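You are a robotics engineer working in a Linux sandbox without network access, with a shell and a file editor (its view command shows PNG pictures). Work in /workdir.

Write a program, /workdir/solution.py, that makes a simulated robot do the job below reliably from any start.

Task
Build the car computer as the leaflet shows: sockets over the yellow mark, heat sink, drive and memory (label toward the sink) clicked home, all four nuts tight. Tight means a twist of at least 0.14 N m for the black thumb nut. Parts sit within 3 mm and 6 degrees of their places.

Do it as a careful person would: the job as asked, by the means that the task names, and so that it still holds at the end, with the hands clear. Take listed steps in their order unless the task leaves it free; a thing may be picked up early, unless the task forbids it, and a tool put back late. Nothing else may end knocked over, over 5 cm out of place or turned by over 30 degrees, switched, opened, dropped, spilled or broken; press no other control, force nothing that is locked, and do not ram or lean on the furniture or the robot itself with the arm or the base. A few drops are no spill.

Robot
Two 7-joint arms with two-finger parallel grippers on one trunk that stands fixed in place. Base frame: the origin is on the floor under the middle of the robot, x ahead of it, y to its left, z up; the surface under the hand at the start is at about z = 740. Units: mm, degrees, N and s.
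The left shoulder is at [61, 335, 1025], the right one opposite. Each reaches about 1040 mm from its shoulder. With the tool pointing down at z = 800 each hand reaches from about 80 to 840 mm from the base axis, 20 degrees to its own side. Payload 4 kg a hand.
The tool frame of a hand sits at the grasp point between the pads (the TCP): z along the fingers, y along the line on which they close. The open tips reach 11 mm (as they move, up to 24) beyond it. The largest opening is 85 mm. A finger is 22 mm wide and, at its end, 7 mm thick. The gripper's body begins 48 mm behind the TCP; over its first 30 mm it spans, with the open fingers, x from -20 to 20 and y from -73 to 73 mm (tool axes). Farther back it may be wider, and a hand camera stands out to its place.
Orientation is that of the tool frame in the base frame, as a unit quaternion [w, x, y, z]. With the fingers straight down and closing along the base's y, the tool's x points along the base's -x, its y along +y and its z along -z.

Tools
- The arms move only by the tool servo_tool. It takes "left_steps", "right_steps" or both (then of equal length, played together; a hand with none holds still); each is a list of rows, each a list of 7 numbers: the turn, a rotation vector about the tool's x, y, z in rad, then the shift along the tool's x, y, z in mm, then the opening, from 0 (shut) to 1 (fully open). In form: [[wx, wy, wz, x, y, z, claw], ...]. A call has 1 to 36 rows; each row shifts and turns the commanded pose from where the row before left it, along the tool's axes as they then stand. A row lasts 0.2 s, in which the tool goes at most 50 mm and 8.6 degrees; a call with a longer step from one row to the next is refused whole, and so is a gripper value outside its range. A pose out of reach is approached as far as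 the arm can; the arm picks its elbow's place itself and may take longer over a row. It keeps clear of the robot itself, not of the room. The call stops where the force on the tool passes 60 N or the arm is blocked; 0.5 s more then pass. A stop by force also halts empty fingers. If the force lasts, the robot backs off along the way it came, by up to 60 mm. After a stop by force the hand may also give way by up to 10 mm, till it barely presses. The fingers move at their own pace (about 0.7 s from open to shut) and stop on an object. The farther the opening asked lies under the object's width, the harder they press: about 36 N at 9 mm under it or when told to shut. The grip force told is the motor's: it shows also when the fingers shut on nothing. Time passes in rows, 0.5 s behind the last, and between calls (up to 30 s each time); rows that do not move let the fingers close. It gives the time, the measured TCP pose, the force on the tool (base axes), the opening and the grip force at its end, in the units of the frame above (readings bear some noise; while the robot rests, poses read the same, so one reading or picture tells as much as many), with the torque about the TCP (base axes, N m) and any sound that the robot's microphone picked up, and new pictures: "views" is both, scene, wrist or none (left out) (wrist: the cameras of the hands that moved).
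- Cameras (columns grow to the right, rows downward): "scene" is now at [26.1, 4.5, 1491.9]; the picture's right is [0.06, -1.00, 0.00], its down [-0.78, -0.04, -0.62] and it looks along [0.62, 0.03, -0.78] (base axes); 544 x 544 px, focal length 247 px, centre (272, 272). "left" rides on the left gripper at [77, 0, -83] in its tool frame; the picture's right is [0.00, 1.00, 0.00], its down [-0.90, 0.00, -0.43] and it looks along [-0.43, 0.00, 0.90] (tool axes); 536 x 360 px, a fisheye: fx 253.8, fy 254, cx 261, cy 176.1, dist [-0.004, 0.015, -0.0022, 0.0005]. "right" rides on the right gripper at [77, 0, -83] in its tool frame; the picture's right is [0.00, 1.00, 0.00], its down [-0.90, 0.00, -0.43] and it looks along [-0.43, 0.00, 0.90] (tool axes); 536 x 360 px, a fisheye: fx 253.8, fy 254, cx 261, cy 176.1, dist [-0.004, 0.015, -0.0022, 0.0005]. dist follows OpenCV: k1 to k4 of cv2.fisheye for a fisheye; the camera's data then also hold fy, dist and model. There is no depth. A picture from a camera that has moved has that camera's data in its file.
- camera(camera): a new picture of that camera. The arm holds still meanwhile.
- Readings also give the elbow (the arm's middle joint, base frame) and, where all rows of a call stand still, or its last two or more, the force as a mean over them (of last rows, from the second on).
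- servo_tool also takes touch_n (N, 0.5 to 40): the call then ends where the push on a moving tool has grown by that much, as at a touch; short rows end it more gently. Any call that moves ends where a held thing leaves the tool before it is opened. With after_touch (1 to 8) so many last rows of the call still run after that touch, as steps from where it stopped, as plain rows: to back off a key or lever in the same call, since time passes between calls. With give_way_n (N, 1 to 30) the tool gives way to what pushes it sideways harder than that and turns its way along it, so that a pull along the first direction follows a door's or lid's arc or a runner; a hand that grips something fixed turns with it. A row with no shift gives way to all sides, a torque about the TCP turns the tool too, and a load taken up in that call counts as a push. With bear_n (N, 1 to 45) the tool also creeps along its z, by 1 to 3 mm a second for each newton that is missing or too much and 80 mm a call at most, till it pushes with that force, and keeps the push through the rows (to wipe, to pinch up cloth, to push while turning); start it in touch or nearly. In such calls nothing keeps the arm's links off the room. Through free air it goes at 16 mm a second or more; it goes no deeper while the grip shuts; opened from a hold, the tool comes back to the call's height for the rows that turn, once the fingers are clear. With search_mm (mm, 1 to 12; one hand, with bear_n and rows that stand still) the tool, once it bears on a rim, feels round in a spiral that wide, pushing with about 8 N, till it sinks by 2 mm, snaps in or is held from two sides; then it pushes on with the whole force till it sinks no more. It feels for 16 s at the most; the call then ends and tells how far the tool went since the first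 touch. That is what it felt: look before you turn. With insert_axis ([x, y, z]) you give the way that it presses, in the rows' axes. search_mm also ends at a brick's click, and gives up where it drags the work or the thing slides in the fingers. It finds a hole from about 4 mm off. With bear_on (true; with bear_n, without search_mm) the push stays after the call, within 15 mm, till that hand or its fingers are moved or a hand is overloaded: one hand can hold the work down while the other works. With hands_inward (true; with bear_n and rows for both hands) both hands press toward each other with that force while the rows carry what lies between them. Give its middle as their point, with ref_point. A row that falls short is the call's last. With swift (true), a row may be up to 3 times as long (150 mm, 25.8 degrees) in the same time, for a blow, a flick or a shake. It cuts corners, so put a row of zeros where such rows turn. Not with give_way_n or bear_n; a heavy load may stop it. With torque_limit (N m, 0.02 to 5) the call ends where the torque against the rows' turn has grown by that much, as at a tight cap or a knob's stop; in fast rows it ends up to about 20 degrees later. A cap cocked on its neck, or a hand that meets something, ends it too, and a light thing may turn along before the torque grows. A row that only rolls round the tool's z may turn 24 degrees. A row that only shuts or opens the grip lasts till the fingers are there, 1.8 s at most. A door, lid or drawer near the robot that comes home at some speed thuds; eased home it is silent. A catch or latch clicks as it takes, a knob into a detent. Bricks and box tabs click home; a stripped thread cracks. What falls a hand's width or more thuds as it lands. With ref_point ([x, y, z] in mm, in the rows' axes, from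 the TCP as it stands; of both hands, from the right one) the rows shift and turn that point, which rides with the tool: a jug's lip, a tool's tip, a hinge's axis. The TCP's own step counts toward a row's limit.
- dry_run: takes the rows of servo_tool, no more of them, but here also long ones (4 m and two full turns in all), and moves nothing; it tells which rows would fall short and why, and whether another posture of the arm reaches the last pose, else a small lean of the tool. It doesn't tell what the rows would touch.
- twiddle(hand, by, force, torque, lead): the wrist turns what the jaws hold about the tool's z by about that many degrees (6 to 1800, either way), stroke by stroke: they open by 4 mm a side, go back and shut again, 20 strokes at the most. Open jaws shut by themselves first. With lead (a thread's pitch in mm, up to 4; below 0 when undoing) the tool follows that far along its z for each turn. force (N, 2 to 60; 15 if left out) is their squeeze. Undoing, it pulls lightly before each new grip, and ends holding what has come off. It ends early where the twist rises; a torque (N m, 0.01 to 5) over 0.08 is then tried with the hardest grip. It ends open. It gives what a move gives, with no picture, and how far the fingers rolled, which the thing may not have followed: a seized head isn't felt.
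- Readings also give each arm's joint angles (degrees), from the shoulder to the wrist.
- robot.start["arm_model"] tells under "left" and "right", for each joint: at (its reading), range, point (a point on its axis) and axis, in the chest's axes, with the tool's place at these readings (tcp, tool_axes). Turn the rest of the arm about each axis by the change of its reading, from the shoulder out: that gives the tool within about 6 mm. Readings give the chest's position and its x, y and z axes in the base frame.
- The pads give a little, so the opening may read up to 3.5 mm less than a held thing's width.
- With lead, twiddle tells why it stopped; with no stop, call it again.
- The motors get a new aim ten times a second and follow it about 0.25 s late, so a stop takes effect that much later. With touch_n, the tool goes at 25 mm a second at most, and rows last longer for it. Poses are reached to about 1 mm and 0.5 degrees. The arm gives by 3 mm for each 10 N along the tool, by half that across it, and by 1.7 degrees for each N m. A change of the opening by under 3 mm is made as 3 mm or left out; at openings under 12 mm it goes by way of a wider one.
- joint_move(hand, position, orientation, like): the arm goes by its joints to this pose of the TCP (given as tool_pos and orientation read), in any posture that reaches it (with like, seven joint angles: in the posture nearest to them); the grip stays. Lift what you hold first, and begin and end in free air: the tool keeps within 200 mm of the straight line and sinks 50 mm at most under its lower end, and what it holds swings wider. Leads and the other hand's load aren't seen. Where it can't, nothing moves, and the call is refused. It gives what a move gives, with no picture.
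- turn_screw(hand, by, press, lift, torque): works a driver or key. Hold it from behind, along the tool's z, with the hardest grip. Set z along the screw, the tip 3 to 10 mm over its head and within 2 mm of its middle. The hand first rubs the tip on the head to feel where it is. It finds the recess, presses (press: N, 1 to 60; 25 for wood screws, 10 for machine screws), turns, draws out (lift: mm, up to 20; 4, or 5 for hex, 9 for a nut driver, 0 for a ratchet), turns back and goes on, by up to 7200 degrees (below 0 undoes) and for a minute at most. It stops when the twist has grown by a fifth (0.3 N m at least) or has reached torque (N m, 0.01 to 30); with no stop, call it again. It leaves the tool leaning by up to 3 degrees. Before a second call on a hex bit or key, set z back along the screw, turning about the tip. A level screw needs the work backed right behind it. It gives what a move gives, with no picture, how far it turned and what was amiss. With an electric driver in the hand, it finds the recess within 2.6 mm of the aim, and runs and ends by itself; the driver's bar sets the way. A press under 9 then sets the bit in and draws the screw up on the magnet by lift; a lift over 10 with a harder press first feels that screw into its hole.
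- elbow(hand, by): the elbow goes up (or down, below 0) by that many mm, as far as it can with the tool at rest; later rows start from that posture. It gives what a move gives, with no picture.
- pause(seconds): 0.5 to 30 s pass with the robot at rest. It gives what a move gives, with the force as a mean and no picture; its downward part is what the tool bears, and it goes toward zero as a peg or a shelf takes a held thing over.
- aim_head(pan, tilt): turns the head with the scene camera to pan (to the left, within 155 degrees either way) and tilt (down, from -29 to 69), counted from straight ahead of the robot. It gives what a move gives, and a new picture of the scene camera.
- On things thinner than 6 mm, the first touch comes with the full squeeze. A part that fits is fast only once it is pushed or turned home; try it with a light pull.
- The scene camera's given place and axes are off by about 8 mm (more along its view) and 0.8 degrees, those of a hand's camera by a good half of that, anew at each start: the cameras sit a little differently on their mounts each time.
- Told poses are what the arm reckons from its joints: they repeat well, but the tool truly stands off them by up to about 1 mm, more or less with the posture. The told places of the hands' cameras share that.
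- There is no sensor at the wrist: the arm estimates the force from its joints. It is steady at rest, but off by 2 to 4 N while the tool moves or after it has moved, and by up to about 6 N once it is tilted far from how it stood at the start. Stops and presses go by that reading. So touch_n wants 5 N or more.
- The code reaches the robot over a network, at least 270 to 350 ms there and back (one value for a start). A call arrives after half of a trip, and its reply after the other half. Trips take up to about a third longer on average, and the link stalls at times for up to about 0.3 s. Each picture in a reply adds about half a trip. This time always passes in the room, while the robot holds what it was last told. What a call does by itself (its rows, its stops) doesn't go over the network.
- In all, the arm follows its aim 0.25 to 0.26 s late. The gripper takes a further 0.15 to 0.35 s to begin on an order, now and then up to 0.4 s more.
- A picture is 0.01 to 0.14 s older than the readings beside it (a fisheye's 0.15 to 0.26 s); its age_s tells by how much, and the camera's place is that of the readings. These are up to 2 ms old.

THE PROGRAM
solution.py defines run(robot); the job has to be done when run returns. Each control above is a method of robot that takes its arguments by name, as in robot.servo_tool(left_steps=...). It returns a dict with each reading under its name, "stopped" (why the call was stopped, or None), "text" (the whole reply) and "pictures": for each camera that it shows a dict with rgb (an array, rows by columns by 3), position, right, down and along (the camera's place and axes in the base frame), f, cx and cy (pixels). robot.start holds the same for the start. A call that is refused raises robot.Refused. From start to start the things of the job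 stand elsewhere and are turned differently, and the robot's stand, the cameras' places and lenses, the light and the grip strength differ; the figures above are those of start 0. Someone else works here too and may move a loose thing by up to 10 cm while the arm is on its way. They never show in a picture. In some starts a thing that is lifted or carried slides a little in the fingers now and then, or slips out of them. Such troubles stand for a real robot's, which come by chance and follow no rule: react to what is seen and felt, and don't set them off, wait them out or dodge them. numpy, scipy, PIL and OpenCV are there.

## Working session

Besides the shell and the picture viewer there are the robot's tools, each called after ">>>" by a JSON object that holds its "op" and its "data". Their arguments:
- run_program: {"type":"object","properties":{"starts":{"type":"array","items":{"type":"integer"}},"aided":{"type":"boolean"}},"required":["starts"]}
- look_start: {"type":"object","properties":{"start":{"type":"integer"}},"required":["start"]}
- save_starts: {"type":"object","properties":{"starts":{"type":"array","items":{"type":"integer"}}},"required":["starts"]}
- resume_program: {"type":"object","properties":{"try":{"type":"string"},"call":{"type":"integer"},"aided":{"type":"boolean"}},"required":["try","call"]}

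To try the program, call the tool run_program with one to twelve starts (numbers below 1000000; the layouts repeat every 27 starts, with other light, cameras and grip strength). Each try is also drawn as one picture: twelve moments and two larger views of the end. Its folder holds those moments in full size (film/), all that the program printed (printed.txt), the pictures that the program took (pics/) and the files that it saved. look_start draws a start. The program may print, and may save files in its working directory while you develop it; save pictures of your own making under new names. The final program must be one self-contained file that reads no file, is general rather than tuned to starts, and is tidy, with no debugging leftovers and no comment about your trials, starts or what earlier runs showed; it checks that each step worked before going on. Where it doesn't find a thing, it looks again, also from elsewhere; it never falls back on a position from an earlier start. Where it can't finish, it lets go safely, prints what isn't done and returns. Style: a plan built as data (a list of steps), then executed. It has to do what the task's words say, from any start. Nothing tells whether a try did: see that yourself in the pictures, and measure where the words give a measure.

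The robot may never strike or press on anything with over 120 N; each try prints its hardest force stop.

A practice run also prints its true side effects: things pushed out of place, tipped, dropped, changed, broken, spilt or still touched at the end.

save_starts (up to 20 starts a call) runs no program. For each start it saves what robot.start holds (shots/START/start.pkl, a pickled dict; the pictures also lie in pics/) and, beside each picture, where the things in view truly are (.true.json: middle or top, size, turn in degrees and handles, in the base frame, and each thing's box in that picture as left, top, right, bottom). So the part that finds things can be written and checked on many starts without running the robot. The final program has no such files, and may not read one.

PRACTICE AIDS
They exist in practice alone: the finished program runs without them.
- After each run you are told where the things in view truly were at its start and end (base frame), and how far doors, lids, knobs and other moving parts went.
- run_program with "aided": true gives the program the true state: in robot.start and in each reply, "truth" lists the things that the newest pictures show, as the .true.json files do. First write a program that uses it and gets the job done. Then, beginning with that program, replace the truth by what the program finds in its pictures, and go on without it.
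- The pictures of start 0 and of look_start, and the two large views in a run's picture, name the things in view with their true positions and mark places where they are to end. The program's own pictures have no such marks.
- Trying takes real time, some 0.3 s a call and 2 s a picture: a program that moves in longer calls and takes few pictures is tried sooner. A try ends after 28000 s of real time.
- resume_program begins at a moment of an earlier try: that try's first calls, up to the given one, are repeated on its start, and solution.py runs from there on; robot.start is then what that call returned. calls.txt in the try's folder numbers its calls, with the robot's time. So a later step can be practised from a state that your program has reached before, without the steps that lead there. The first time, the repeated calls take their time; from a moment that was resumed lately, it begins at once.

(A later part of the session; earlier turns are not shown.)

```bash
cd /workdir; ls; ls src dev runs; wc -l src/*.py; cat dev/mk.sh; cat src/00_head.py src/01_geom.py src/02_shapes.py
```

```text
__pycache__
dev
pics
runs
shots
solution.py
src
start0
tab.py
v
dev:
ba.py
cal_off.py
e1.py
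e2.py
e3.py
e4.py
e5.py
e6.py
env.py
lib0.py
m1.pkl
meas1.py
meas2.py
meas3.py
mk.sh
mounts.pkl
ortho0.py
pr.sh
t.py
util.py

runs:
002_start1
004_start3
005_start1
006_start3
007_start3
008_start7
009_start7
010_start7
011_start1
011_start2
011_start20
011_start3
011_start4
011_start8

src:
00_head.py
01_geom.py
02_shapes.py
03_vision.py
04_parts.py
05_search.py
06_arm.py
    9 src/00_head.py
   88 src/01_geom.py
  181 src/02_shapes.py
  173 src/03_vision.py
  142 src/04_parts.py
  182 src/05_search.py
  111 src/06_arm.py
  886 total
#!/bin/bash
# usage: mk.sh experiment.py
cat /workdir/src/*.py $1 > /workdir/solution.py; python3 -m py_compile /workdir/solution.py; date
"""Builds the car computer: finds the parts with the hand cameras, fits them in the leaflet's order."""
import functools
import math
from collections import namedtuple

import cv2
import numpy as np
from scipy.spatial.transform import Rotation

# ---------------------------------------------------------------- geometry

UP = np.array([0.0, 0.0, 1.0])


def unit(v):
    v = np.asarray(v, float)
    return v / np.maximum(np.linalg.norm(v, axis=-1, keepdims=True), 1e-9)


def wrap(angle):
    return (angle + 180.0) % 360.0 - 180.0


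def frame(at=(0, 0, 0), turn=None):
    """A 4 x 4 pose from a place and a rotation matrix."""
    pose = np.eye(4)
    pose[:3, 3] = at
    if turn is not None:
        pose[:3, :3] = turn
    return pose


def spin(axis, degrees):
    return cv2.Rodrigues(unit(axis) * math.radians(degrees))[0]


def rotation(vector):
    """The rotation matrix of a rotation vector in degrees."""
    return cv2.Rodrigues(np.radians(np.asarray(vector, float)))[0]


def rotation_vector(turn):
    return Rotation.from_matrix(turn).as_rotvec(degrees=True)


def swing(a, b):
    """The shortest rotation that takes direction a to direction b."""
    a, b = unit(a), unit(b)
    axis = np.cross(a, b)
    if np.linalg.norm(axis) < 1e-9:
        return np.eye(3) if a @ b > 0 else spin(np.cross(a, [0.6, 0.8, 0.0]), 180)
    return spin(axis, angle_between(a, b))


def angle_between(a, b):
    return math.degrees(math.acos(np.clip(unit(a) @ unit(b), -1, 1)))


def inverse(pose):
    return frame(-pose[:3, :3].T @ pose[:3, 3], pose[:3, :3].T)


def apply(pose, points):
    return np.asarray(points, float) @ pose[:3, :3].T + pose[:3, 3]


def shifted(pose, by):
    return frame(pose[:3, 3] + by, pose[:3, :3])


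def raised(pose, height):
    return shifted(pose, height * UP)


def nudged(pose, step):
    """The pose shifted by step[:3] and turned about its origin by step[3:], in its own axes."""
    return pose @ frame(step[:3], rotation(step[3:6]))


def heading(v):
    return math.degrees(math.atan2(v[1], v[0]))


def tilt_of(pose):
    return angle_between(pose[:3, 2], UP)


def flat(x, y, z, yaw):
    return frame((x, y, z), spin(UP, yaw))


def gap(a, b):
    """Distance and angle between two poses."""
    return (np.linalg.norm(a[:3, 3] - b[:3, 3]),
            np.linalg.norm(rotation_vector(a[:3, :3].T @ b[:3, :3])))


# ---------------------------------------------------------------- shapes

# How the log of (red, green, blue) changes on stepping onto a thing of each colour.
TINTS = {
    "dark": (-0.33, -0.33, -0.33), "light": (0.33, 0.33, 0.33), "green": (-0.8, 1.0, -0.2),
    "brass": (0.5, 0.5, -1.0), "red": (1.0, -0.6, -0.4), "blue": (-1.0, 0.0, 0.8),
    "dark blue": (-0.9, -0.1, 0.4),
    "not green": (0.8, -1.0, 0.2), "any": (0.0, 0.0, 0.0),
}


def steps_along(length, pitch=2.0):
    count = max(3, min(24, int(length / pitch)))
    return (np.arange(count) + 0.5) / count


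class Box:
    """A block between two corners. With no height it is a rectangular mark on a top face."""

    def __init__(self, low, high, tint=None):
        self.low, self.high, self.tint = np.array(low, float), np.array(high, float), tint

    def outline(self, eye):
        """Points, tangents and inward directions of the outline as seen from eye."""
        bounds, middle, found = (self.low, self.high), (self.low + self.high) / 2, []
        faces = (eye < self.low, eye > self.high)
        if self.low[2] == self.high[2] and not faces[1][2]:
            return found
        for k in range(3):
            i, j, length = (k + 1) % 3, (k + 2) % 3, self.high[k] - self.low[k]
            for a, b in ((0, 0), (0, 1), (1, 0), (1, 1)):
                front_i = faces[a][i] and (self.low[2] < self.high[2] or i == 2)
                front_j = faces[b][j] and (self.low[2] < self.high[2] or j == 2)
                if length < 2.5 or front_i == front_j:
                    continue
                share = steps_along(length)
                points = np.tile(middle, (len(share), 1))
                points[:, i], points[:, j] = bounds[a][i], bounds[b][j]
                points[:, k] = self.low[k] + 0.6 + share * (length - 1.2)
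                inward = middle - points
                inward[:, k] = 0
                found.append((points, np.tile(np.eye(3)[k], (len(share), 1)), unit(inward)))
        return found

    def blocks(self, eye, points, margin):
        """Whether the block, grown by margin, lies between eye and each point."""
        ray = points - eye
        ray[np.abs(ray) < 1e-9] = 1e-9
        a, b = (self.low - margin - eye) / ray, (self.high + margin - eye) / ray
        enter, leave = np.minimum(a, b).max(1), np.maximum(a, b).min(1)
        return (enter < leave) & (enter < 1) & (leave > 0) & (self.high[2] > self.low[2])

    def corners(self):
        return np.array([(x, y, z) for x in (self.low[0], self.high[0])
                         for y in (self.low[1], self.high[1]) for z in (self.low[2], self.high[2])])

    def skeleton(self):
        """Points along all edges."""
        corners = self.corners()
        return np.concatenate([np.linspace(corners[a], corners[a | bit], 2 + int(math.dist(*corners[[a, a | bit]]) / 4))
                               for a in range(8) for bit in (1, 2, 4) if not a & bit])

    def distance(self, points):
        beyond = np.maximum(self.low - points, points - self.high)
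        return np.linalg.norm(np.maximum(beyond, 0), axis=1) + np.minimum(beyond.max(1), 0)


class Rod:
    """An upright cylinder. With no height it is a round mark or a hole's rim on a top face."""

    def __init__(self, x, y, radius, z0, z1, tint=None):
        self.middle, self.radius, self.z0, self.z1, self.tint = np.array([x, y], float), radius, z0, z1, tint

    def ring(self, z, count):
        angle = np.arange(count) * 2 * math.pi / count
        outward = np.c_[np.cos(angle), np.sin(angle), np.zeros(count)]
        return np.r_[self.middle, z] + self.radius * outward, outward

    def outline(self, eye):
        found, centre = [], np.r_[self.middle, (self.z0 + self.z1) / 2]
        for z, cap_seen in ((self.z1, eye[2] > self.z1), (self.z0, eye[2] < self.z0)):
            points, outward = self.ring(z, 32 if self.radius > 5 else 20)
            if self.z0 == self.z1:
                return [(points, np.cross(UP, outward), -outward)] if cap_seen else []
            keep = (((eye - points) * outward).sum(1) > 0) != cap_seen
            found.append((points[keep], np.cross(UP, outward[keep]), unit(centre - points[keep])))
        away = eye[:2] - self.middle
        if np.hypot(*away) > 1.5 * self.radius and self.z1 - self.z0 > 3:
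            half = math.acos(self.radius / np.hypot(*away))
            z = self.z0 + steps_along(self.z1 - self.z0) * (self.z1 - self.z0)
            for angle in (math.atan2(away[1], away[0]) + half, math.atan2(away[1], away[0]) - half):
                outward = np.tile([math.cos(angle), math.sin(angle), 0.0], (len(z), 1))
                points = np.c_[np.tile(self.middle, (len(z), 1)), z] + self.radius * outward
                found.append((points, np.tile(UP, (len(z), 1)), -outward))
        return found

    def blocks(self, eye, points, margin):
        ray, start = points - eye, eye[:2] - self.middle
        ray[np.abs(ray) < 1e-9] = 1e-9
        a, b = (ray[:, :2] ** 2).sum(1), ray[:, :2] @ start
        square = b * b - a * (start @ start - (self.radius + margin) ** 2)
        root = np.sqrt(np.maximum(square, 0))
        low, high = (self.z0 - margin - eye[2]) / ray[:, 2], (self.z1 + margin - eye[2]) / ray[:, 2]
        enter = np.maximum((-b - root) / a, np.minimum(low, high))
        leave = np.minimum((-b + root) / a, np.maximum(low, high))
        return (square > 0) & (enter < leave) & (enter < 1) & (leave > 0) & (self.z1 > self.z0)

    def corners(self):
        return np.r_[self.ring(self.z0, 16)[0], self.ring(self.z1, 16)[0]]

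    def skeleton(self):
        count = 2 + int((self.z1 - self.z0) / max(self.radius, 5))
        return np.concatenate([self.ring(z, 16 if self.radius > 3 else 4)[0]
                               for z in np.linspace(self.z0, self.z1, count)])

    def distance(self, points):
        beyond = np.c_[np.hypot(*(points[:, :2] - self.middle).T) - self.radius,
                       np.maximum(self.z0 - points[:, 2], points[:, 2] - self.z1)]
        return np.linalg.norm(np.maximum(beyond, 0), axis=1) + np.minimum(beyond.max(1), 0)


def hidden(solids, pose, eye, points, margin):
    """Which points the solids at this pose hide from the eye (all in the base frame)."""
    back = inverse(pose)
    eye, points = apply(back, eye), apply(back, points)
    blocked = np.zeros(len(points), bool)
    for solid in solids:
        blocked |= solid.blocks(eye, points, margin)
    return blocked


def corners_of(solids):
    return np.concatenate([solid.corners() for solid in solids])


def tip_reach(opening):
    """How far the finger tips reach beyond the TCP at this opening."""
    return math.sqrt(57.15 ** 2 - (opening / 2 - 5.4) ** 2) - 32.7


def finger_solids(opening):
    """The gripper's body, links and pads in its tool frame."""
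    half, tip = opening / 2, tip_reach(opening)
    solids = [Box((-20, -48, -80), (20, 48, -48))]
    for side in (1, -1):
        for width, inner, outer, z0, z1 in ((11, half, half + 7.5, tip - 38, tip),
                                            (8, half + 5, half + 14, tip - 38, tip - 12),
                                            (14, half + 1, half + 32, tip - 58, tip - 36),
                                            (20, min(half, 14), max(half + 31, 62), -80, tip - 52)):
            y0, y1 = sorted((side * inner, side * outer))
            solids.append(Box((-width, y0, z0), (width, y1, z1)))
    return solids


class Body:
    """Solids together with points along their edges, for distances between bodies."""

    def __init__(self, solids):
        self.solids, self.points = solids, np.concatenate([solid.skeleton() for solid in solids])
        self.bounds = Box(self.points.min(0), self.points.max(0))

    def distance(self, points):
        return np.min([solid.distance(points) for solid in self.solids], axis=0)

    def nearest(self, points, most):
        """The least distance of the points, or `most` if that is less."""
        points = points[self.bounds.distance(points) < most]
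        return min(most, self.distance(points).min()) if len(points) else most

    def apart(self, other, offset, most):
        """The distance to another body whose pose in this one's frame is offset."""
        most = self.nearest(apply(offset, other.points), most)
        return other.nearest(apply(inverse(offset), self.points), most)


@functools.lru_cache(maxsize=None)
def hand_body(opening):
    """The fingers with the wrist and the camera."""
    return Body([*finger_solids(opening), Rod(0, 0, 46, -320, -78), Box((40, -48, -112), (101, 48, -76))])
```

```bash
cd /workdir; cat src/03_vision.py src/04_parts.py
```

```text
# ---------------------------------------------------------------- pictures and edge fitting

# The hand camera's nominal pose in the tool frame.
CAMERA_IN_TOOL = frame((77.0, 0.0, -82.5), spin((0, 1, 0), -25.5) @ spin(UP, 90))


class Camera:
    """What is learnt about a hand camera: its mount's correction and how it renders grey."""

    def __init__(self):
        self.mount, self.correction = np.zeros(6), np.eye(4)
        self.grey = np.log([155.0, 148.0, 130.0])

    def remount(self, mount):
        self.mount, self.correction = np.array(mount), nudged(np.eye(4), mount)

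    def balance(self, shots):
        """Takes the bright, nearly colourless pixels (the work board's) for grey."""
        logs = np.log(np.concatenate([shot.image[:200:3, 100:-100:3].reshape(-1, 3) for shot in shots]) + 4)
        logs = logs[logs[:, 1] > np.median(logs[:, 1]) - 0.2]
        for tolerance in (0.16, 0.08):
            offset = logs - self.grey
            neutral = np.abs(offset - offset[:, 1:2]).max(1) < tolerance
            if neutral.sum() > 500:
                self.grey = np.median(logs[neutral], axis=0)


class Shot:
    """A hand camera's picture."""

    def __init__(self, picture, camera, opening):
        u, _, vt = np.linalg.svd(np.array([picture["right"], picture["down"], picture["along"]]).T)
        self.told = frame(picture["position"], u @ vt)
        self.tool = self.told @ inverse(CAMERA_IN_TOOL)
        self.camera = camera
        self.focus = np.array([picture["f"], picture["fy"]])
        self.centre = np.array([picture["cx"], picture["cy"]])
        self.lens = np.r_[picture["dist"][::-1], 1.0]
        self.image = cv2.GaussianBlur(np.asarray(picture["rgb"], np.float32), (0, 0), 0.6)
        self.covers = [(finger_solids(opening), self.tool)]

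    @property
    def pose(self):
        return self.told @ self.camera.correction

    def pixels(self, local):
        """Where points given in the camera's frame show."""
        radius = np.maximum(np.hypot(local[..., 0], local[..., 1]), 1e-9)
        angle = np.arctan2(radius, local[..., 2])
        scale = angle * np.polyval(self.lens, angle * angle) / radius
        return local[..., :2] * scale[..., None] * self.focus + self.centre

    def project(self, points):
        return self.pixels(apply(inverse(self.pose), points))

    def rays(self, pixels):
        xy = (np.asarray(pixels, float) - self.centre) / self.focus
        radius = np.maximum(np.linalg.norm(xy, axis=-1, keepdims=True), 1e-9)
        angle = radius
        for _ in range(4):
            angle = radius / np.polyval(self.lens, angle * angle)
        return np.concatenate([xy / radius * np.sin(angle), np.cos(angle)], -1) @ self.pose[:3, :3].T

    def on_level(self, pixels, z):
        """Where the rays of these pixels meet the level z."""
        rays, eye = self.rays(pixels), self.pose[:3, 3]
        return eye + rays * (z - eye[2]) / np.minimum(rays[..., 2:], -1e-3)

    def sees(self, points, covers=(), margin=2.0):
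        """Which points lie in the picture and are not behind the gripper or another cover."""
        pixels = self.project(points)
        size = np.array(self.image.shape[1::-1])
        seen = ((pixels > 5) & (pixels < size - 6)).all(1) & (np.hypot(*(pixels - self.centre).T) < 255)
        for solids, pose in [*self.covers, *covers]:
            seen &= ~hidden(solids, pose, self.pose[:3, 3], points, margin)
        return seen


def sample(image, pixels):
    pixels = pixels.astype(np.float32)
    return cv2.remap(image, pixels[..., 0], pixels[..., 1], cv2.INTER_CUBIC, borderMode=cv2.BORDER_REPLICATE)


class Edges:
    """The picture's edges that lie nearest to a thing's outline at a guessed pose."""

    def __init__(self, shot, solids, pose, reach, covers=()):
        eye = shot.pose[:3, 3]
        pieces = [(*piece, np.tile(TINTS[solid.tint], (len(piece[0]), 1)))
                  for solid in solids if solid.tint for piece in solid.outline(apply(inverse(pose), eye))]
        points, tangents, inward, tints = (np.concatenate(column) for column in zip(*pieces))
        world = apply(pose, points)
        keep = shot.sees(world, covers) & ~hidden(solids, pose, eye, world, -0.15)
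        points, tangents, inward, tints = points[keep], tangents[keep], inward[keep], tints[keep]
        self.shot, self.expected = shot, len(points)
        self.points, self.pixels, self.normals = np.zeros((0, 3)), np.zeros((0, 2)), np.zeros((0, 2))
        if not len(points):
            return
        pixels = shot.project(world[keep])
        along = unit(shot.project(apply(pose, points + 0.1 * tangents)) - pixels)
        normals = along[:, ::-1] * (1, -1)
        normals *= np.sign(((shot.project(apply(pose, points + 0.1 * inward)) - pixels) * normals).sum(1))[:, None]
        offsets = np.arange(-reach - 2, reach + 2.01, 0.5)
        line = pixels[:, None] + offsets[:, None] * normals[:, None]
        colours = sum(sample(shot.image, line + k * along[:, None]) for k in (-0.8, 0, 0.8)) / 3
        slope = np.linalg.norm(colours[:, 4:-2] - colours[:, 2:-4], axis=2)
        logs = np.log(np.maximum(colours, 0) + 8)
        change = logs[:, 6:] - logs[:, :-6]
        score = np.where(tints.any(1)[:, None], (change * tints[:, None]).sum(2), np.abs(change).mean(2))
        offsets = offsets[3:-3]
        peak = np.zeros(slope.shape, bool)
        peak[:, 1:-1] = (slope[:, 1:-1] >= slope[:, :-2]) & (slope[:, 1:-1] > slope[:, 2:])
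        score = np.where(peak & (score > 0.07) & (slope > 2.5),
                         np.sqrt(np.abs(score) * slope) * np.exp(-0.5 * (offsets / (reach + 0.5)) ** 2), 0)
        rows = np.flatnonzero(score.max(1) > 0)
        best = score[rows].argmax(1)
        before, at, after = slope[rows, best - 1], slope[rows, best], slope[rows, best + 1]
        shift = offsets[best] + 0.25 * (before - after) / np.minimum(before - 2 * at + after, -1e-6)
        self.points, self.normals = points[rows], normals[rows]
        self.pixels = pixels[rows] + shift[:, None] * normals[rows]

    def misses(self, pose):
        """How many pixels the outline at this pose lies off each edge."""
        return ((self.shot.project(apply(pose, self.points)) - self.pixels) * self.normals).sum(1)


def solve(misses, start, prior, softness, rounds=3):
    """Robust Gauss-Newton: small misses(x) in pixels, against the pull of prior(x) in sigmas."""
    x, probes = np.array(start, float), np.eye(len(start)) * 1e-3
    for _ in range(rounds):
        miss, pull = misses(x), prior(x)
        weight = 1 / (1 + (miss / softness) ** 2) / max(softness, 0.7) ** 2
        slopes = np.array([misses(x + probe) - miss for probe in probes]) / 1e-3
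        pulls = np.array([prior(x + probe) - pull for probe in probes]) / 1e-3
        x -= np.linalg.solve((slopes * weight) @ slopes.T + pulls @ pulls.T + 1e-6 * np.eye(len(x)),
                             (slopes * weight) @ miss + pulls @ pull)
    return x


def fit(solids, guess, shots, slack, reaches=(6, 4, 2.5, 1.5, 1.5), covers=(), pivot=None):
    """The pose that lays the solids' outlines on the pictures' edges, and the share that matches.

    slack: how far (mm and degrees) it may plausibly be off the guess, along and about the pivot frame's axes.
    """
    pivot = frame(apply(guess, corners_of(solids).mean(0))) if pivot is None else pivot
    local, step = inverse(pivot) @ guess, np.zeros(6)
    for reach in reaches:
        edges = [Edges(shot, solids, nudged(pivot, step) @ local, reach, covers) for shot in shots]
        step = solve(lambda x: np.concatenate([e.misses(nudged(pivot, x) @ local) for e in edges]),
                     step, lambda x: x / slack, reach / 3)
    pose = nudged(pivot, step) @ local
    close = sum((np.abs(e.misses(pose)) < 0.9).sum() for e in edges)
    return pose, close / max(sum(e.expected for e in edges), 25)


def calibrate(things, shots):
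    """Refines a camera's mount together with the (solids, pose) pairs that its shots show."""
    camera, poses = shots[0].camera, [pose for _, pose in things]
    slack = np.r_[4, 4, 4, 0.5, 0.5, 0.5, np.full(6 * len(poses), 50.0)]
    for reach in (12, 9, 6, 4, 3, 2, 1.5, 1.5):
        edges = [[Edges(shot, solids, pose, reach) for shot in shots] for (solids, _), pose in zip(things, poses)]

        def misses(x):
            camera.remount(x[:6])
            return np.concatenate([e.misses(nudged(pose, step))
                                   for pose, step, seen in zip(poses, x[6:].reshape(-1, 6), edges) for e in seen])

        x = solve(misses, np.r_[camera.mount, np.zeros(6 * len(poses))], lambda x: x / slack, reach / 3)
        share = (np.abs(misses(x)) < 0.9).sum() / max(sum(e.expected for seen in edges for e in seen), 25)
        poses = [nudged(pose, step) for pose, step in zip(poses, x[6:].reshape(-1, 6))]
    return poses, share


# ---------------------------------------------------------------- the kit

TABLE = 740.0
FINGERS_DOWN = np.diag([-1.0, 1.0, -1.0])


def inside(solids, count, shell=0.0):
    """Evenly scattered points in the solids or, with shell, in a layer that far round them."""
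    corners = corners_of(solids)
    points = np.random.default_rng(1).uniform(corners.min(0) - 2 * shell, corners.max(0) + 2 * shell, (20000, 3))
    depth = np.min([solid.distance(points) for solid in solids], axis=0)
    return points[(depth > shell) & (depth < 2 * shell) if shell else depth <= 0][:count]


def turns(tilts, yaws=(0,), ways=range(0, 360, 30)):
    """Rotations by each yaw, then over by each tilt in each direction."""
    return [spin(spin(UP, way)[:, 0], tilt) @ spin(UP, yaw)
            for tilt in tilts for way in (ways if tilt % 180 else (0,)) for yaw in yaws]


class Grasp:
    """A tool pose in a part's frame whose pads, closing across `width`, pinch the point `at`.

    The tips reach `bite` beyond that point or, where `floor` is given, down to that height.
    """

    def __init__(self, at, width, yaw, pitch, floor=None, bite=None, cost=0.0):
        turn = spin(UP, yaw) @ FINGERS_DOWN @ spin((0, 1, 0), pitch)
        if floor is not None:
            bite = (at[2] - floor - 11 * abs(turn[2, 0])) / -turn[2, 2]
        self.pose = frame(at + (bite - tip_reach(width)) * turn[:, 2], turn)
        self.width, self.pitch, self.cost = width, pitch, cost


def top_grasps(at, width, yaws, pitches, floors):
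    """Grasps from above; the upright one down to the first floor is liked best."""
    return [Grasp(at, width, yaw, sign * pitch, floor, cost=pitch + 2 * abs(floor - floors[0]))
            for yaw in yaws for pitch in pitches for sign in ((1, -1) if pitch else (1,)) for floor in floors]


def tipping_grasps(at, width, pitches, bites):
    """Slanting grasps across a part's x, for turning it over."""
    return [Grasp(at, width, yaw, sign * pitch, bite=bite, cost=2 * (bites[0] - bite))
            for yaw in (90, 270) for pitch in pitches for sign in (1, -1) for bite in bites]


class Kind(Body):
    """A sort of thing: its shape, where it shows which colour, how it may rest and be grasped.

    patches: (solid, colour, weight) with the main colour first. rests: (rotations, heights over the table).
    twins: the moves that leave it the same. tipping: further grasps, only for putting it down again.
    """

    def __init__(self, name, solids, patches, rests, grasps=(), tipping=(), twins=(np.eye(4),), count=1):
        super().__init__(solids)
        self.name, self.grasps, self.tipping, self.twins, self.count = name, grasps, tipping, twins, count
        main = patches[0][0].corners()
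        self.middle = main.mean(0)
        self.size = np.linalg.norm(main - self.middle, axis=1).max()
        self.patches = [(inside([solid], 48), colour, weight) for solid, colour, weight in patches]
        self.shell = inside([patches[0][0]], 2000, 3 + self.size / 60)
        self.rests = [self.resting(turn, (0, 0, TABLE + height))
                      for rotations, heights in rests for turn in rotations for height in heights]

    def resting(self, turn, spot):
        """The pose with this rotation whose middle is over the spot and whose lowest point is at its height."""
        return frame(spot - np.r_[(turn @ self.middle)[:2], (self.points @ turn[2]).min()], turn)


def spins(step):
    return [flat(0, 0, 0, yaw) for yaw in range(0, 360, step)]


# Plates and board: origin amid the holes on the top face, sockets and yellow mark toward -x.
STUDS = [(44.0, 54.0), (44.0, -54.0), (-44.0, 54.0), (-44.0, -54.0)]
STUD_TOP = 68.0
ALL_ROUND, HALF_ROUND, QUARTER_ROUND = range(0, 360, 10), range(0, 180, 10), range(0, 90, 15)

CARD_HOLDER, DRIVE_HOLDER = Box((-50, 205, 0), (-30, 285, 6)), Box((-110, 225, 0), (-90, 265, 7.3))
WORK = Kind("work board",
            [Box((-140, -300, -12), (140, 300, -0.1)), Box((-140, -300, 0), (140, 300, 0), "any"),
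             CARD_HOLDER, DRIVE_HOLDER, Box((11, 136, 0), (119, 264, 10)), Box((7, -270, 0), (123, -130, 10)),
             *[Rod(-35, -125 - 45 * k, 2, 0, 12, "brass") for k in range(4)]],
            [(Box((-140, -300, -2), (140, 300, 2)), "grey", 1)],
            [(turns([0], range(-30, 31, 2)), [0])])
BASE = Kind("base plate",
            [Box((-68, -80, -6), (68, 80, 0), "dark"), Box((-67, -14.5, 0), (-55.6, 36, 0), "brass"),
             *[Rod(x, y, 4.8, 0, 10) for x, y in STUDS], *[Rod(x, y, 4.8, 10, 10, "brass") for x, y in STUDS],
             *[Rod(x, y, 2.1, 10, STUD_TOP, "any") for x, y in STUDS]],
            [(Box((-68, -80, -2), (68, 80, 2)), "slate", 1), (Box((-66, -13, -1), (-57, 35, 1)), "brass", 0.5)],
            [(turns([0], ALL_ROUND), [0, 12]), (turns([7], ALL_ROUND, range(0, 360, 90)), [0])],
            [grasp for x, y in STUDS
             for grasp in top_grasps((x, y, 34), 4, [heading((x, y)) + 90, heading((x, y)) - 90], [0, 15], [16, 24])])
BOARD = Kind("main board",
             [Box((-54, -64, -1.6), (54, 64, 0)), Box((-54.1, -64.1, 0), (54.1, 64.1, 0), "green"),
              *[Rod(x, y, 2.9, 0, 0, "not green") for x, y in STUDS],
              Box((-23, -7, 0), (23, 39, 6), "dark"), Box((36, -37, 0), (44, 37, 7.5), "light"),
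              Box((-4.9, -43.9, 0), (4.9, -22.1, 9), "red"), Box((-54.7, -6, 0), (-36.3, 28, 16.3), "any")],
             [(Box((-54, -64, -2), (54, 64, 2)), "green", 1.2), (Box((-4, -43, 2), (4, -23, 8)), "red", 0.4)],
             [(turns([0], ALL_ROUND), [0, 12, 22, 28])],
             top_grasps((0, 16, 4), 46, [0, 180], [0, 6, 12, 18], [1.3]))
PLATE = Kind("top plate",
             [Box((-57.6, -70, -3), (57.6, 70, 0), "any"), *[Rod(x, y, 2.4, 0, 0, "dark") for x, y in STUDS],
              Box((-23.9, -23.9, 0), (23.9, 23.9, 13), "dark")],
             [(Box((-24, -24, 0), (24, 24, 13)), "dark", 1.2)],
             [(turns([0], HALF_ROUND), [0, 12, 22])],
             top_grasps((0, 0, 8), 49, [0, 90, 180, 270], [0, 8, 16, 24], [2]), twins=spins(180))

# Small parts: origin amid the lower end. Card and drive are thin along x, the card's label toward -x.
SINK = Kind("heat sink",
            [Box((-19.9, -19.9, 0), (19.9, 19.9, 26), "dark blue")],
            [(Box((-20, -20, 0), (20, 20, 26)), "blue", 1)],
            [(turns([0], QUARTER_ROUND), [0, 12]), (turns([17, 33], QUARTER_ROUND, range(0, 360, 90)), [0])],
            top_grasps((0, 0, 18), 40, [90, 270], [0, 12], [8, 13]),
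            tipping_grasps((0, 0, 17), 40, [15, 30, 45], [7, 3]), spins(90))
CARD = Kind("memory card",
            [Box((-0.5, -33.8, 0), (0.5, 33.8, 30), "dark blue"), Box((-1.6, -31, 8), (1.6, 31, 26)),
             Box((-1.9, -23.1, 11.2), (-1.62, 23.1, 24.2), "light")],
            [(Box((-1.5, -34, 6), (1.5, 34, 30)), "dark", 1.5)],
            [(turns([0], ALL_ROUND), [13])],
            top_grasps((0, 0, 23), 3, [90, 270], [0, 12], [17]))
DRIVE = Kind("flash drive",
             [Box((-3.8, -12.2, 7), (3.8, 12.2, 35), "red"), Box((-2.2, -6, 0), (2.2, 6, 7)),
              *[Box((x, -10, 14.2), (x + 0.28, 10, 30.2), "light") for x in (-4.1, 3.82)]],
             [(Box((-4, -12, 7), (4, 12, 35)), "red", 1.3)],
             [(turns([0], range(-90, 90, 10)), [13])],
             top_grasps((0, 0, 27), 8, [90, 270], [0, 12], [19]))
SPACER = Kind("spacer",
              [Rod(0, 0, 5.9, 0, 45, "brass"), Rod(0, 0, 2.6, 45, 45, "dark")],
              [(Rod(0, 0, 5, 0, 45), "brass", 1)],
              [(turns([0]) + turns([90], ways=range(0, 180, 12)), [0, 12]), (turns([72]), [0])],
              top_grasps((0, 0, 36), 12, [90, 270], [0, 15], [27, 33]),
              tipping_grasps((0, 0, 35), 12, [30, 45, 60, 90], [2, 0, -2]),
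              [twin @ flip for twin in spins(15) for flip in (np.eye(4), frame((0, 0, 45), spin((1, 0, 0), 180)))], 4)
NUT = Kind("thumb nut",
           [Rod(0, 0, 10.8, 4.5, 15, "dark"), Rod(0, 0, 5.9, 0, 4.5, "brass"), Rod(0, 0, 2.6, 15, 15, "dark")],
           [(Rod(0, 0, 10.5, 4.5, 15), "dark", 1), (Rod(0, 0, 5.5, 0, 4), "brass", 0.2)],
           [(turns([0, 90, 180]), [0, 12]), (turns([40, 140], ways=range(0, 360, 45)), [0])],
           top_grasps((0, 0, 10), 22, [90, 270], [0], [4]),
           tipping_grasps((0, 0, 9.7), 22, range(15, 180, 15), [5, 3, 1, -1]), spins(15), 4)
```

```bash
cd /workdir; cat src/05_search.py src/06_arm.py
```

```text
# ---------------------------------------------------------------- finding things

def ramp(values, none, full):
    return np.clip((values - none) / (full - none), 0, 1)


def colour_maps(shot):
    """How surely each pixel has each colour."""
    logs = np.log(shot.image + 4) - shot.camera.grey.astype(np.float32)
    level, red, blue = logs[..., 1], logs[..., 0] - logs[..., 1], logs[..., 2] - logs[..., 1]
    plain = ramp(blue, -0.33, -0.2) * ramp(red, -0.3, -0.18) * ramp(red, 0.4, 0.28)
    neutral = ramp(np.maximum(np.abs(red), np.abs(blue)), 0.2, 0.1)
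    return {
        "brass": ramp(blue, -0.5, -0.8) * ramp(red, -0.1, 0.05),
        "green": ramp(red, -0.08, -0.25) * ramp(blue, 0.1, -0.05),
        "blue": np.maximum(ramp(blue - red, 0.1, 0.45) * ramp(blue, -0.05, 0.15), 0.6 * ramp(level, -1.5, -2) * plain),
        "red": ramp(red, 0.5, 0.8) * ramp(blue, -0.7, -0.45),
        "dark": ramp(level, -0.4, -0.95) * plain,
        "slate": ramp(level, -0.25, -0.5) * neutral,
        "grey": ramp(level, -0.7, -0.4) * neutral,
        "wood": ramp(np.abs(red - 0.27), 0.2, 0.12) * ramp(np.abs(blue + 0.37), 0.27, 0.17),
    }


def open_view(shot):
    """Which pixels show the room rather than the gripper or the lens's rim."""
    height, width = shot.image.shape[:2]
    pixels = np.stack(np.meshgrid(np.arange(2, width, 4), np.arange(2, height, 4)), -1).reshape(-1, 2)
    seen = shot.sees(shot.pose[:3, 3] + 200 * shot.rays(pixels), margin=3).reshape(height // 4, -1)
    return cv2.resize(seen.astype(np.float32), (width, height), interpolation=cv2.INTER_NEAREST)


class Votes:
    """For a grid of points over the table, the share of the shots that see each colour there."""

    STEP, RISE, LEVELS = 2.5, 4.0, 15

    def __init__(self, shots, low, high):
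        self.shots, self.low = shots, np.array([*low, TABLE + 0.5])
        self.steps = np.array([self.STEP, self.STEP, self.RISE])
        self.shape = (*np.ceil((np.array(high) - low) / self.STEP).astype(int), self.LEVELS)
        self.views, self.colours = np.zeros(self.shape, np.float32), {}
        for shot in shots:
            first, last = (np.clip(self.cell(shot.pose[:3, 3] + r)[:2], 0, self.shape[:2]) for r in (-330, 330))
            if (last <= first).any():
                continue
            window = np.s_[first[0]:last[0], first[1]:last[1]]
            points = self.place(np.stack(np.mgrid[(*window, slice(self.LEVELS))], -1))
            pixels = shot.project(points).astype(np.float32).reshape(len(points), -1, 2)
            usable = open_view(shot)

            def gather(values):
                return cv2.remap(values * usable, pixels, None, cv2.INTER_LINEAR).reshape(points.shape[:3])

            self.views[window] += gather(1)
            for colour, values in colour_maps(shot).items():
                self.colours.setdefault(colour, np.zeros(self.shape, np.float32))[window] += gather(values)
        for values in self.colours.values():
            values /= np.maximum(self.views, 1.5)

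    def cell(self, points):
        return np.round((points - self.low) / self.steps).astype(int)

    def place(self, cells):
        return self.low + cells * self.steps

    def at(self, colour, points):
        cells = np.clip(self.cell(points), 0, np.array(self.shape) - 1)
        return (self.colours[colour] if colour else self.views)[cells[..., 0], cells[..., 1], cells[..., 2]]

    def explain(self, thing):
        """Takes out the votes that a known thing accounts for."""
        corners = thing.points
        first, last = np.clip(self.cell(np.array([corners.min(0) - 5, corners.max(0) + 8])), 0, self.shape)
        window = tuple(slice(a, b) for a, b in zip(first, last))
        points = self.place(np.stack(np.mgrid[window], -1))
        outside = (thing.distance(points.reshape(-1, 3)) > 2.5).reshape(points.shape[:3])
        for values in self.colours.values():
            values[window] *= outside

    def template(self, kind, rest):
        """The (points, colour, weight) whose votes add up to the score of a pose."""
        patches = [(apply(rest, points), colour, weight) for points, colour, weight in kind.patches]
        body, shell = patches[0][0][:, 2], apply(rest, kind.shell)
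        shell = shell[(shell[:, 2] > body.min()) & (shell[:, 2] < body.max())][:64]
        return [*patches, (shell, patches[0][1], -1)]

    def score(self, kind, pose):
        return sum(weight * self.at(colour, points).mean() for points, colour, weight in self.template(kind, pose))

    def search(self, kind, least, allowed=None):
        """Yields, best first, the places where the kind's colours show, each as poses sorted by their score."""
        stride = 1 + int(kind.size / 70)
        density = cv2.blur(self.colours[kind.patches[0][1]].max(2), (int(kind.size / 3),) * 2)
        cells = stride * np.argwhere(density[::stride, ::stride] > 0.25)
        if allowed:
            cells = cells[allowed(self.low[:2] + self.STEP * cells)]
        if not len(cells):
            return
        pad = int(kind.size / self.STEP) + 10
        padded = {colour: np.pad(self.colours[colour], ((pad, pad), (pad, pad), (0, 0)))
                  for _, colour, _ in kind.patches}
        strides = np.array([(self.shape[1] + 2 * pad) * self.LEVELS, self.LEVELS, 1])
        origins = (cells + pad) @ strides[:2]
        scores = np.zeros((len(kind.rests), len(cells)), np.float32)
        for score, rest in zip(scores, kind.rests):
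            for points, colour, weight in self.template(kind, rest):
                offsets = np.round((points - (0, 0, self.low[2])) / self.steps).astype(int)
                offsets[:, 2] = np.clip(offsets[:, 2], 0, self.LEVELS - 1)
                score += weight * padded[colour].take(origins + (offsets @ strides)[:, None]).mean(0)
        places = np.c_[self.low[:2] + self.STEP * cells, np.zeros(len(cells))]
        while scores.max() > least:
            away = np.linalg.norm(places - places[scores.max(0).argmax()], axis=1)
            near = np.flatnonzero(away < 8 + kind.size / 10)
            best = near[scores[:, near].argmax(1)]
            order = np.argsort(-scores[np.arange(len(best)), best])
            yield [shifted(kind.rests[k], places[best[k]]) for k in order]
            scores[:, away < 0.8 * kind.size + 5] = 0


class Thing:
    def __init__(self, kind, pose, match=0.0):
        self.kind, self.pose, self.match = kind, pose, match

    @property
    def middle(self):
        return apply(self.pose, self.kind.middle)

    @property
    def points(self):
        return apply(self.pose, self.kind.points)

    def distance(self, points):
        return self.kind.distance(apply(inverse(self.pose), points))


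def covers_of(things):
    return [(thing.kind.solids, thing.pose) for thing in things]


def best_shots(shots, point, count):
    seeing = [shot for shot in shots if shot.sees(np.array([point]))[0]]
    return sorted(seeing, key=lambda shot: np.linalg.norm(shot.pose[:3, 3] - point))[:count]


def lies_flat(pose):
    return np.abs(pose[2, :3]).max() > 0.999


def resting_slack(pose):
    """How far a thing may be off a resting pose: little in height and tilt where it lies flat."""
    return (3, 3, 1, 0.7, 0.7, 8) if lies_flat(pose) else (3, 3, 3, 7, 7, 8)


def plausible(kind, pose, others):
    """Whether a thing at this pose neither floats nor lies inside another."""
    body, points = apply(pose, kind.patches[0][0]), apply(pose, kind.points)
    if any((other.distance(body) < -0.5).mean() > 0.2 for other in others):
        return False
    return points[:, 2].min() < TABLE + 4 or any(other.distance(points).min() < 4 for other in others)


def recognise(kind, guesses, votes, others):
    """Of the guessed poses, the one whose outline and colours best match the pictures; or None."""
    middle = apply(guesses[0], kind.middle)
    shots = best_shots(votes.shots, middle, 3 if kind.size < 45 else 5)
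    others = [other for other in others if other.distance(np.array([middle]))[0] < kind.size + 30]
    guesses = [guess for guess in guesses[:60] if kind is BASE or plausible(kind, guess, others)]
    if not shots or not guesses:
        return None

    def tried(guess, slack, reaches):
        pose, share = fit(kind.solids, guess, shots, slack, reaches, covers_of(others))
        return Thing(kind, pose, share + 0.5 * votes.score(kind, pose))

    level = [guess for guess in guesses[8:] if abs(guess[2, 2]) > 0.999][:3]
    rough = [(tried(guess, resting_slack(guess), (6, 4, 2)), guess) for guess in guesses[:8] + level]
    rough.sort(key=lambda pair: -pair[0].match)
    return max((tried(thing.pose, resting_slack(guess), (3, 2, 1.5, 1.5)) for thing, guess in rough[:3]),
               key=lambda thing: thing.match)


# ---------------------------------------------------------------- arms

FINGERS_DOWN = np.diag([-1.0, 1.0, -1.0])


def tool_pose(at, yaw, lean=(0, 0, 0)):
    """Fingers down, turned by yaw (0: camera toward the robot), then leant by a rotation vector."""
    return frame(at, rotation(lean) @ spin(UP, yaw) @ FINGERS_DOWN)


def yaw_and_lean(pose):
    lean = swing(-UP, pose[:3, 2])
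    return heading((lean.T @ pose[:3, :3] @ FINGERS_DOWN)[:, 0]), rotation_vector(lean)


class Arm:
    def __init__(self, robot, name, readings):
        self.robot, self.name, self.readings = robot, name, readings
        model = robot.start["arm_model"][name]
        joints = np.array(model["point"])
        self.shoulder = joints[1] + robot.start["chest position"]
        self.upper, self.fore = (np.linalg.norm(joints[i + 2] - joints[i]) for i in (1, 3))
        self.hand = np.linalg.norm(model["tcp"] - joints[5])
        self.side = 1 if name == "left" else -1
        self.camera, self.bias = Camera(), np.zeros(3)
        self.claw = min(85.0, self.opening)

    def read(self, key):
        return np.array(self.readings[f"{self.name}_{key}"], float)

    @property
    def opening(self):
        return float(self.read("grip_width"))

    @property
    def pose(self):
        w, x, y, z = self.read("orientation")
        return frame(self.read("tool_pos") + self.bias, Rotation.from_quat([x, y, z, w]).as_matrix())

    def call(self, control, **arguments):
        reply = getattr(self.robot, control)(**arguments)
        self.readings.update(reply)
        return reply

    def posture(self, pose):
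        """Joint angles that reach the pose with the elbow up, and the reach to spare."""
        wrist = pose[:3, 3] - self.hand * pose[:3, 2] - self.shoulder
        span, bearing = np.linalg.norm(wrist), heading(wrist)
        spare = self.upper + self.fore - span
        span = min(span, self.upper + self.fore - 0.01)
        elbow = math.degrees(math.acos(np.clip((span ** 2 - self.upper ** 2 - self.fore ** 2)
                                               / (2 * self.upper * self.fore), -1, 1)))
        lift = angle_between(UP, wrist) - math.degrees(math.asin(self.fore * math.sin(math.radians(elbow)) / span))
        across = spin(UP, bearing)[:, 1]
        forearm = spin(across, lift + elbow) @ UP
        hinge = unit(np.cross(forearm, pose[:3, 2]))
        twist = math.degrees(math.atan2(np.cross(across, hinge) @ forearm, across @ hinge))
        roll = math.degrees(math.atan2(np.cross(-hinge, pose[:3, 1]) @ pose[:3, 2], -hinge @ pose[:3, 1]))
        return np.array([-self.side * bearing, lift, 0, elbow, self.side * twist,
                         angle_between(forearm, pose[:3, 2]), self.side * roll]), spare

    def bearing(self, point):
        return heading(np.asarray(point) - self.shoulder)

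    def turned(self, pose):
        """The yaw counted on from the wrist's middle, so that paths keep off the wrist's stop."""
        yaw, lean = yaw_and_lean(pose)
        middle = self.bearing(pose[:3, 3] - self.hand * pose[:3, 2]) + 180
        return middle + wrap(yaw - middle), lean

    def rows(self, poses, speed=40.0, turn=8.0):
        rows, last = [], self.pose
        for goal in poses:
            (yaw0, lean0), (yaw1, lean1) = self.turned(last), self.turned(goal)
            if gap(last, goal)[1] < 10:
                yaw1 = yaw0 + wrap(yaw1 - yaw0)
            start, way = last[:3, 3], goal[:3, 3] - last[:3, 3]
            angle = abs(yaw1 - yaw0) + np.linalg.norm(lean1 - lean0)
            count = max(1, math.ceil(max(np.linalg.norm(way) / speed, angle / turn)))
            for share in np.arange(1, count + 1) / count:
                pose = tool_pose(start + share * way, yaw0 + share * (yaw1 - yaw0), lean0 + share * (lean1 - lean0))
                step = inverse(last) @ pose
                rows.append([*np.radians(rotation_vector(step[:3, :3])).tolist(), *step[:3, 3].tolist(),
                             self.claw / 85])
                last = pose
        return rows

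    def play(self, rows, **options):
        for first in range(0, len(rows), 36):
            reply = self.call("servo_tool", **{f"{self.name}_steps": rows[first:first + 36]}, views="none", **options)
            if reply["stopped"]:
                break
        return reply

    def still(self, count=1):
        return [[0.0] * 6 + [self.claw / 85]] * count

    def move(self, *poses, speed=40.0, turn=8.0, **options):
        return self.play(self.rows(poses, speed, turn), **options)

    def grip(self, opening):
        self.claw = float(opening)
        self.play(self.still())
        return self.opening

    def look(self):
        shot = Shot(self.call("camera", camera=self.name)["pictures"][self.name], self.camera, self.opening)
        self.bias = shot.tool[:3, 3] - self.read("tool_pos")
        return shot
```

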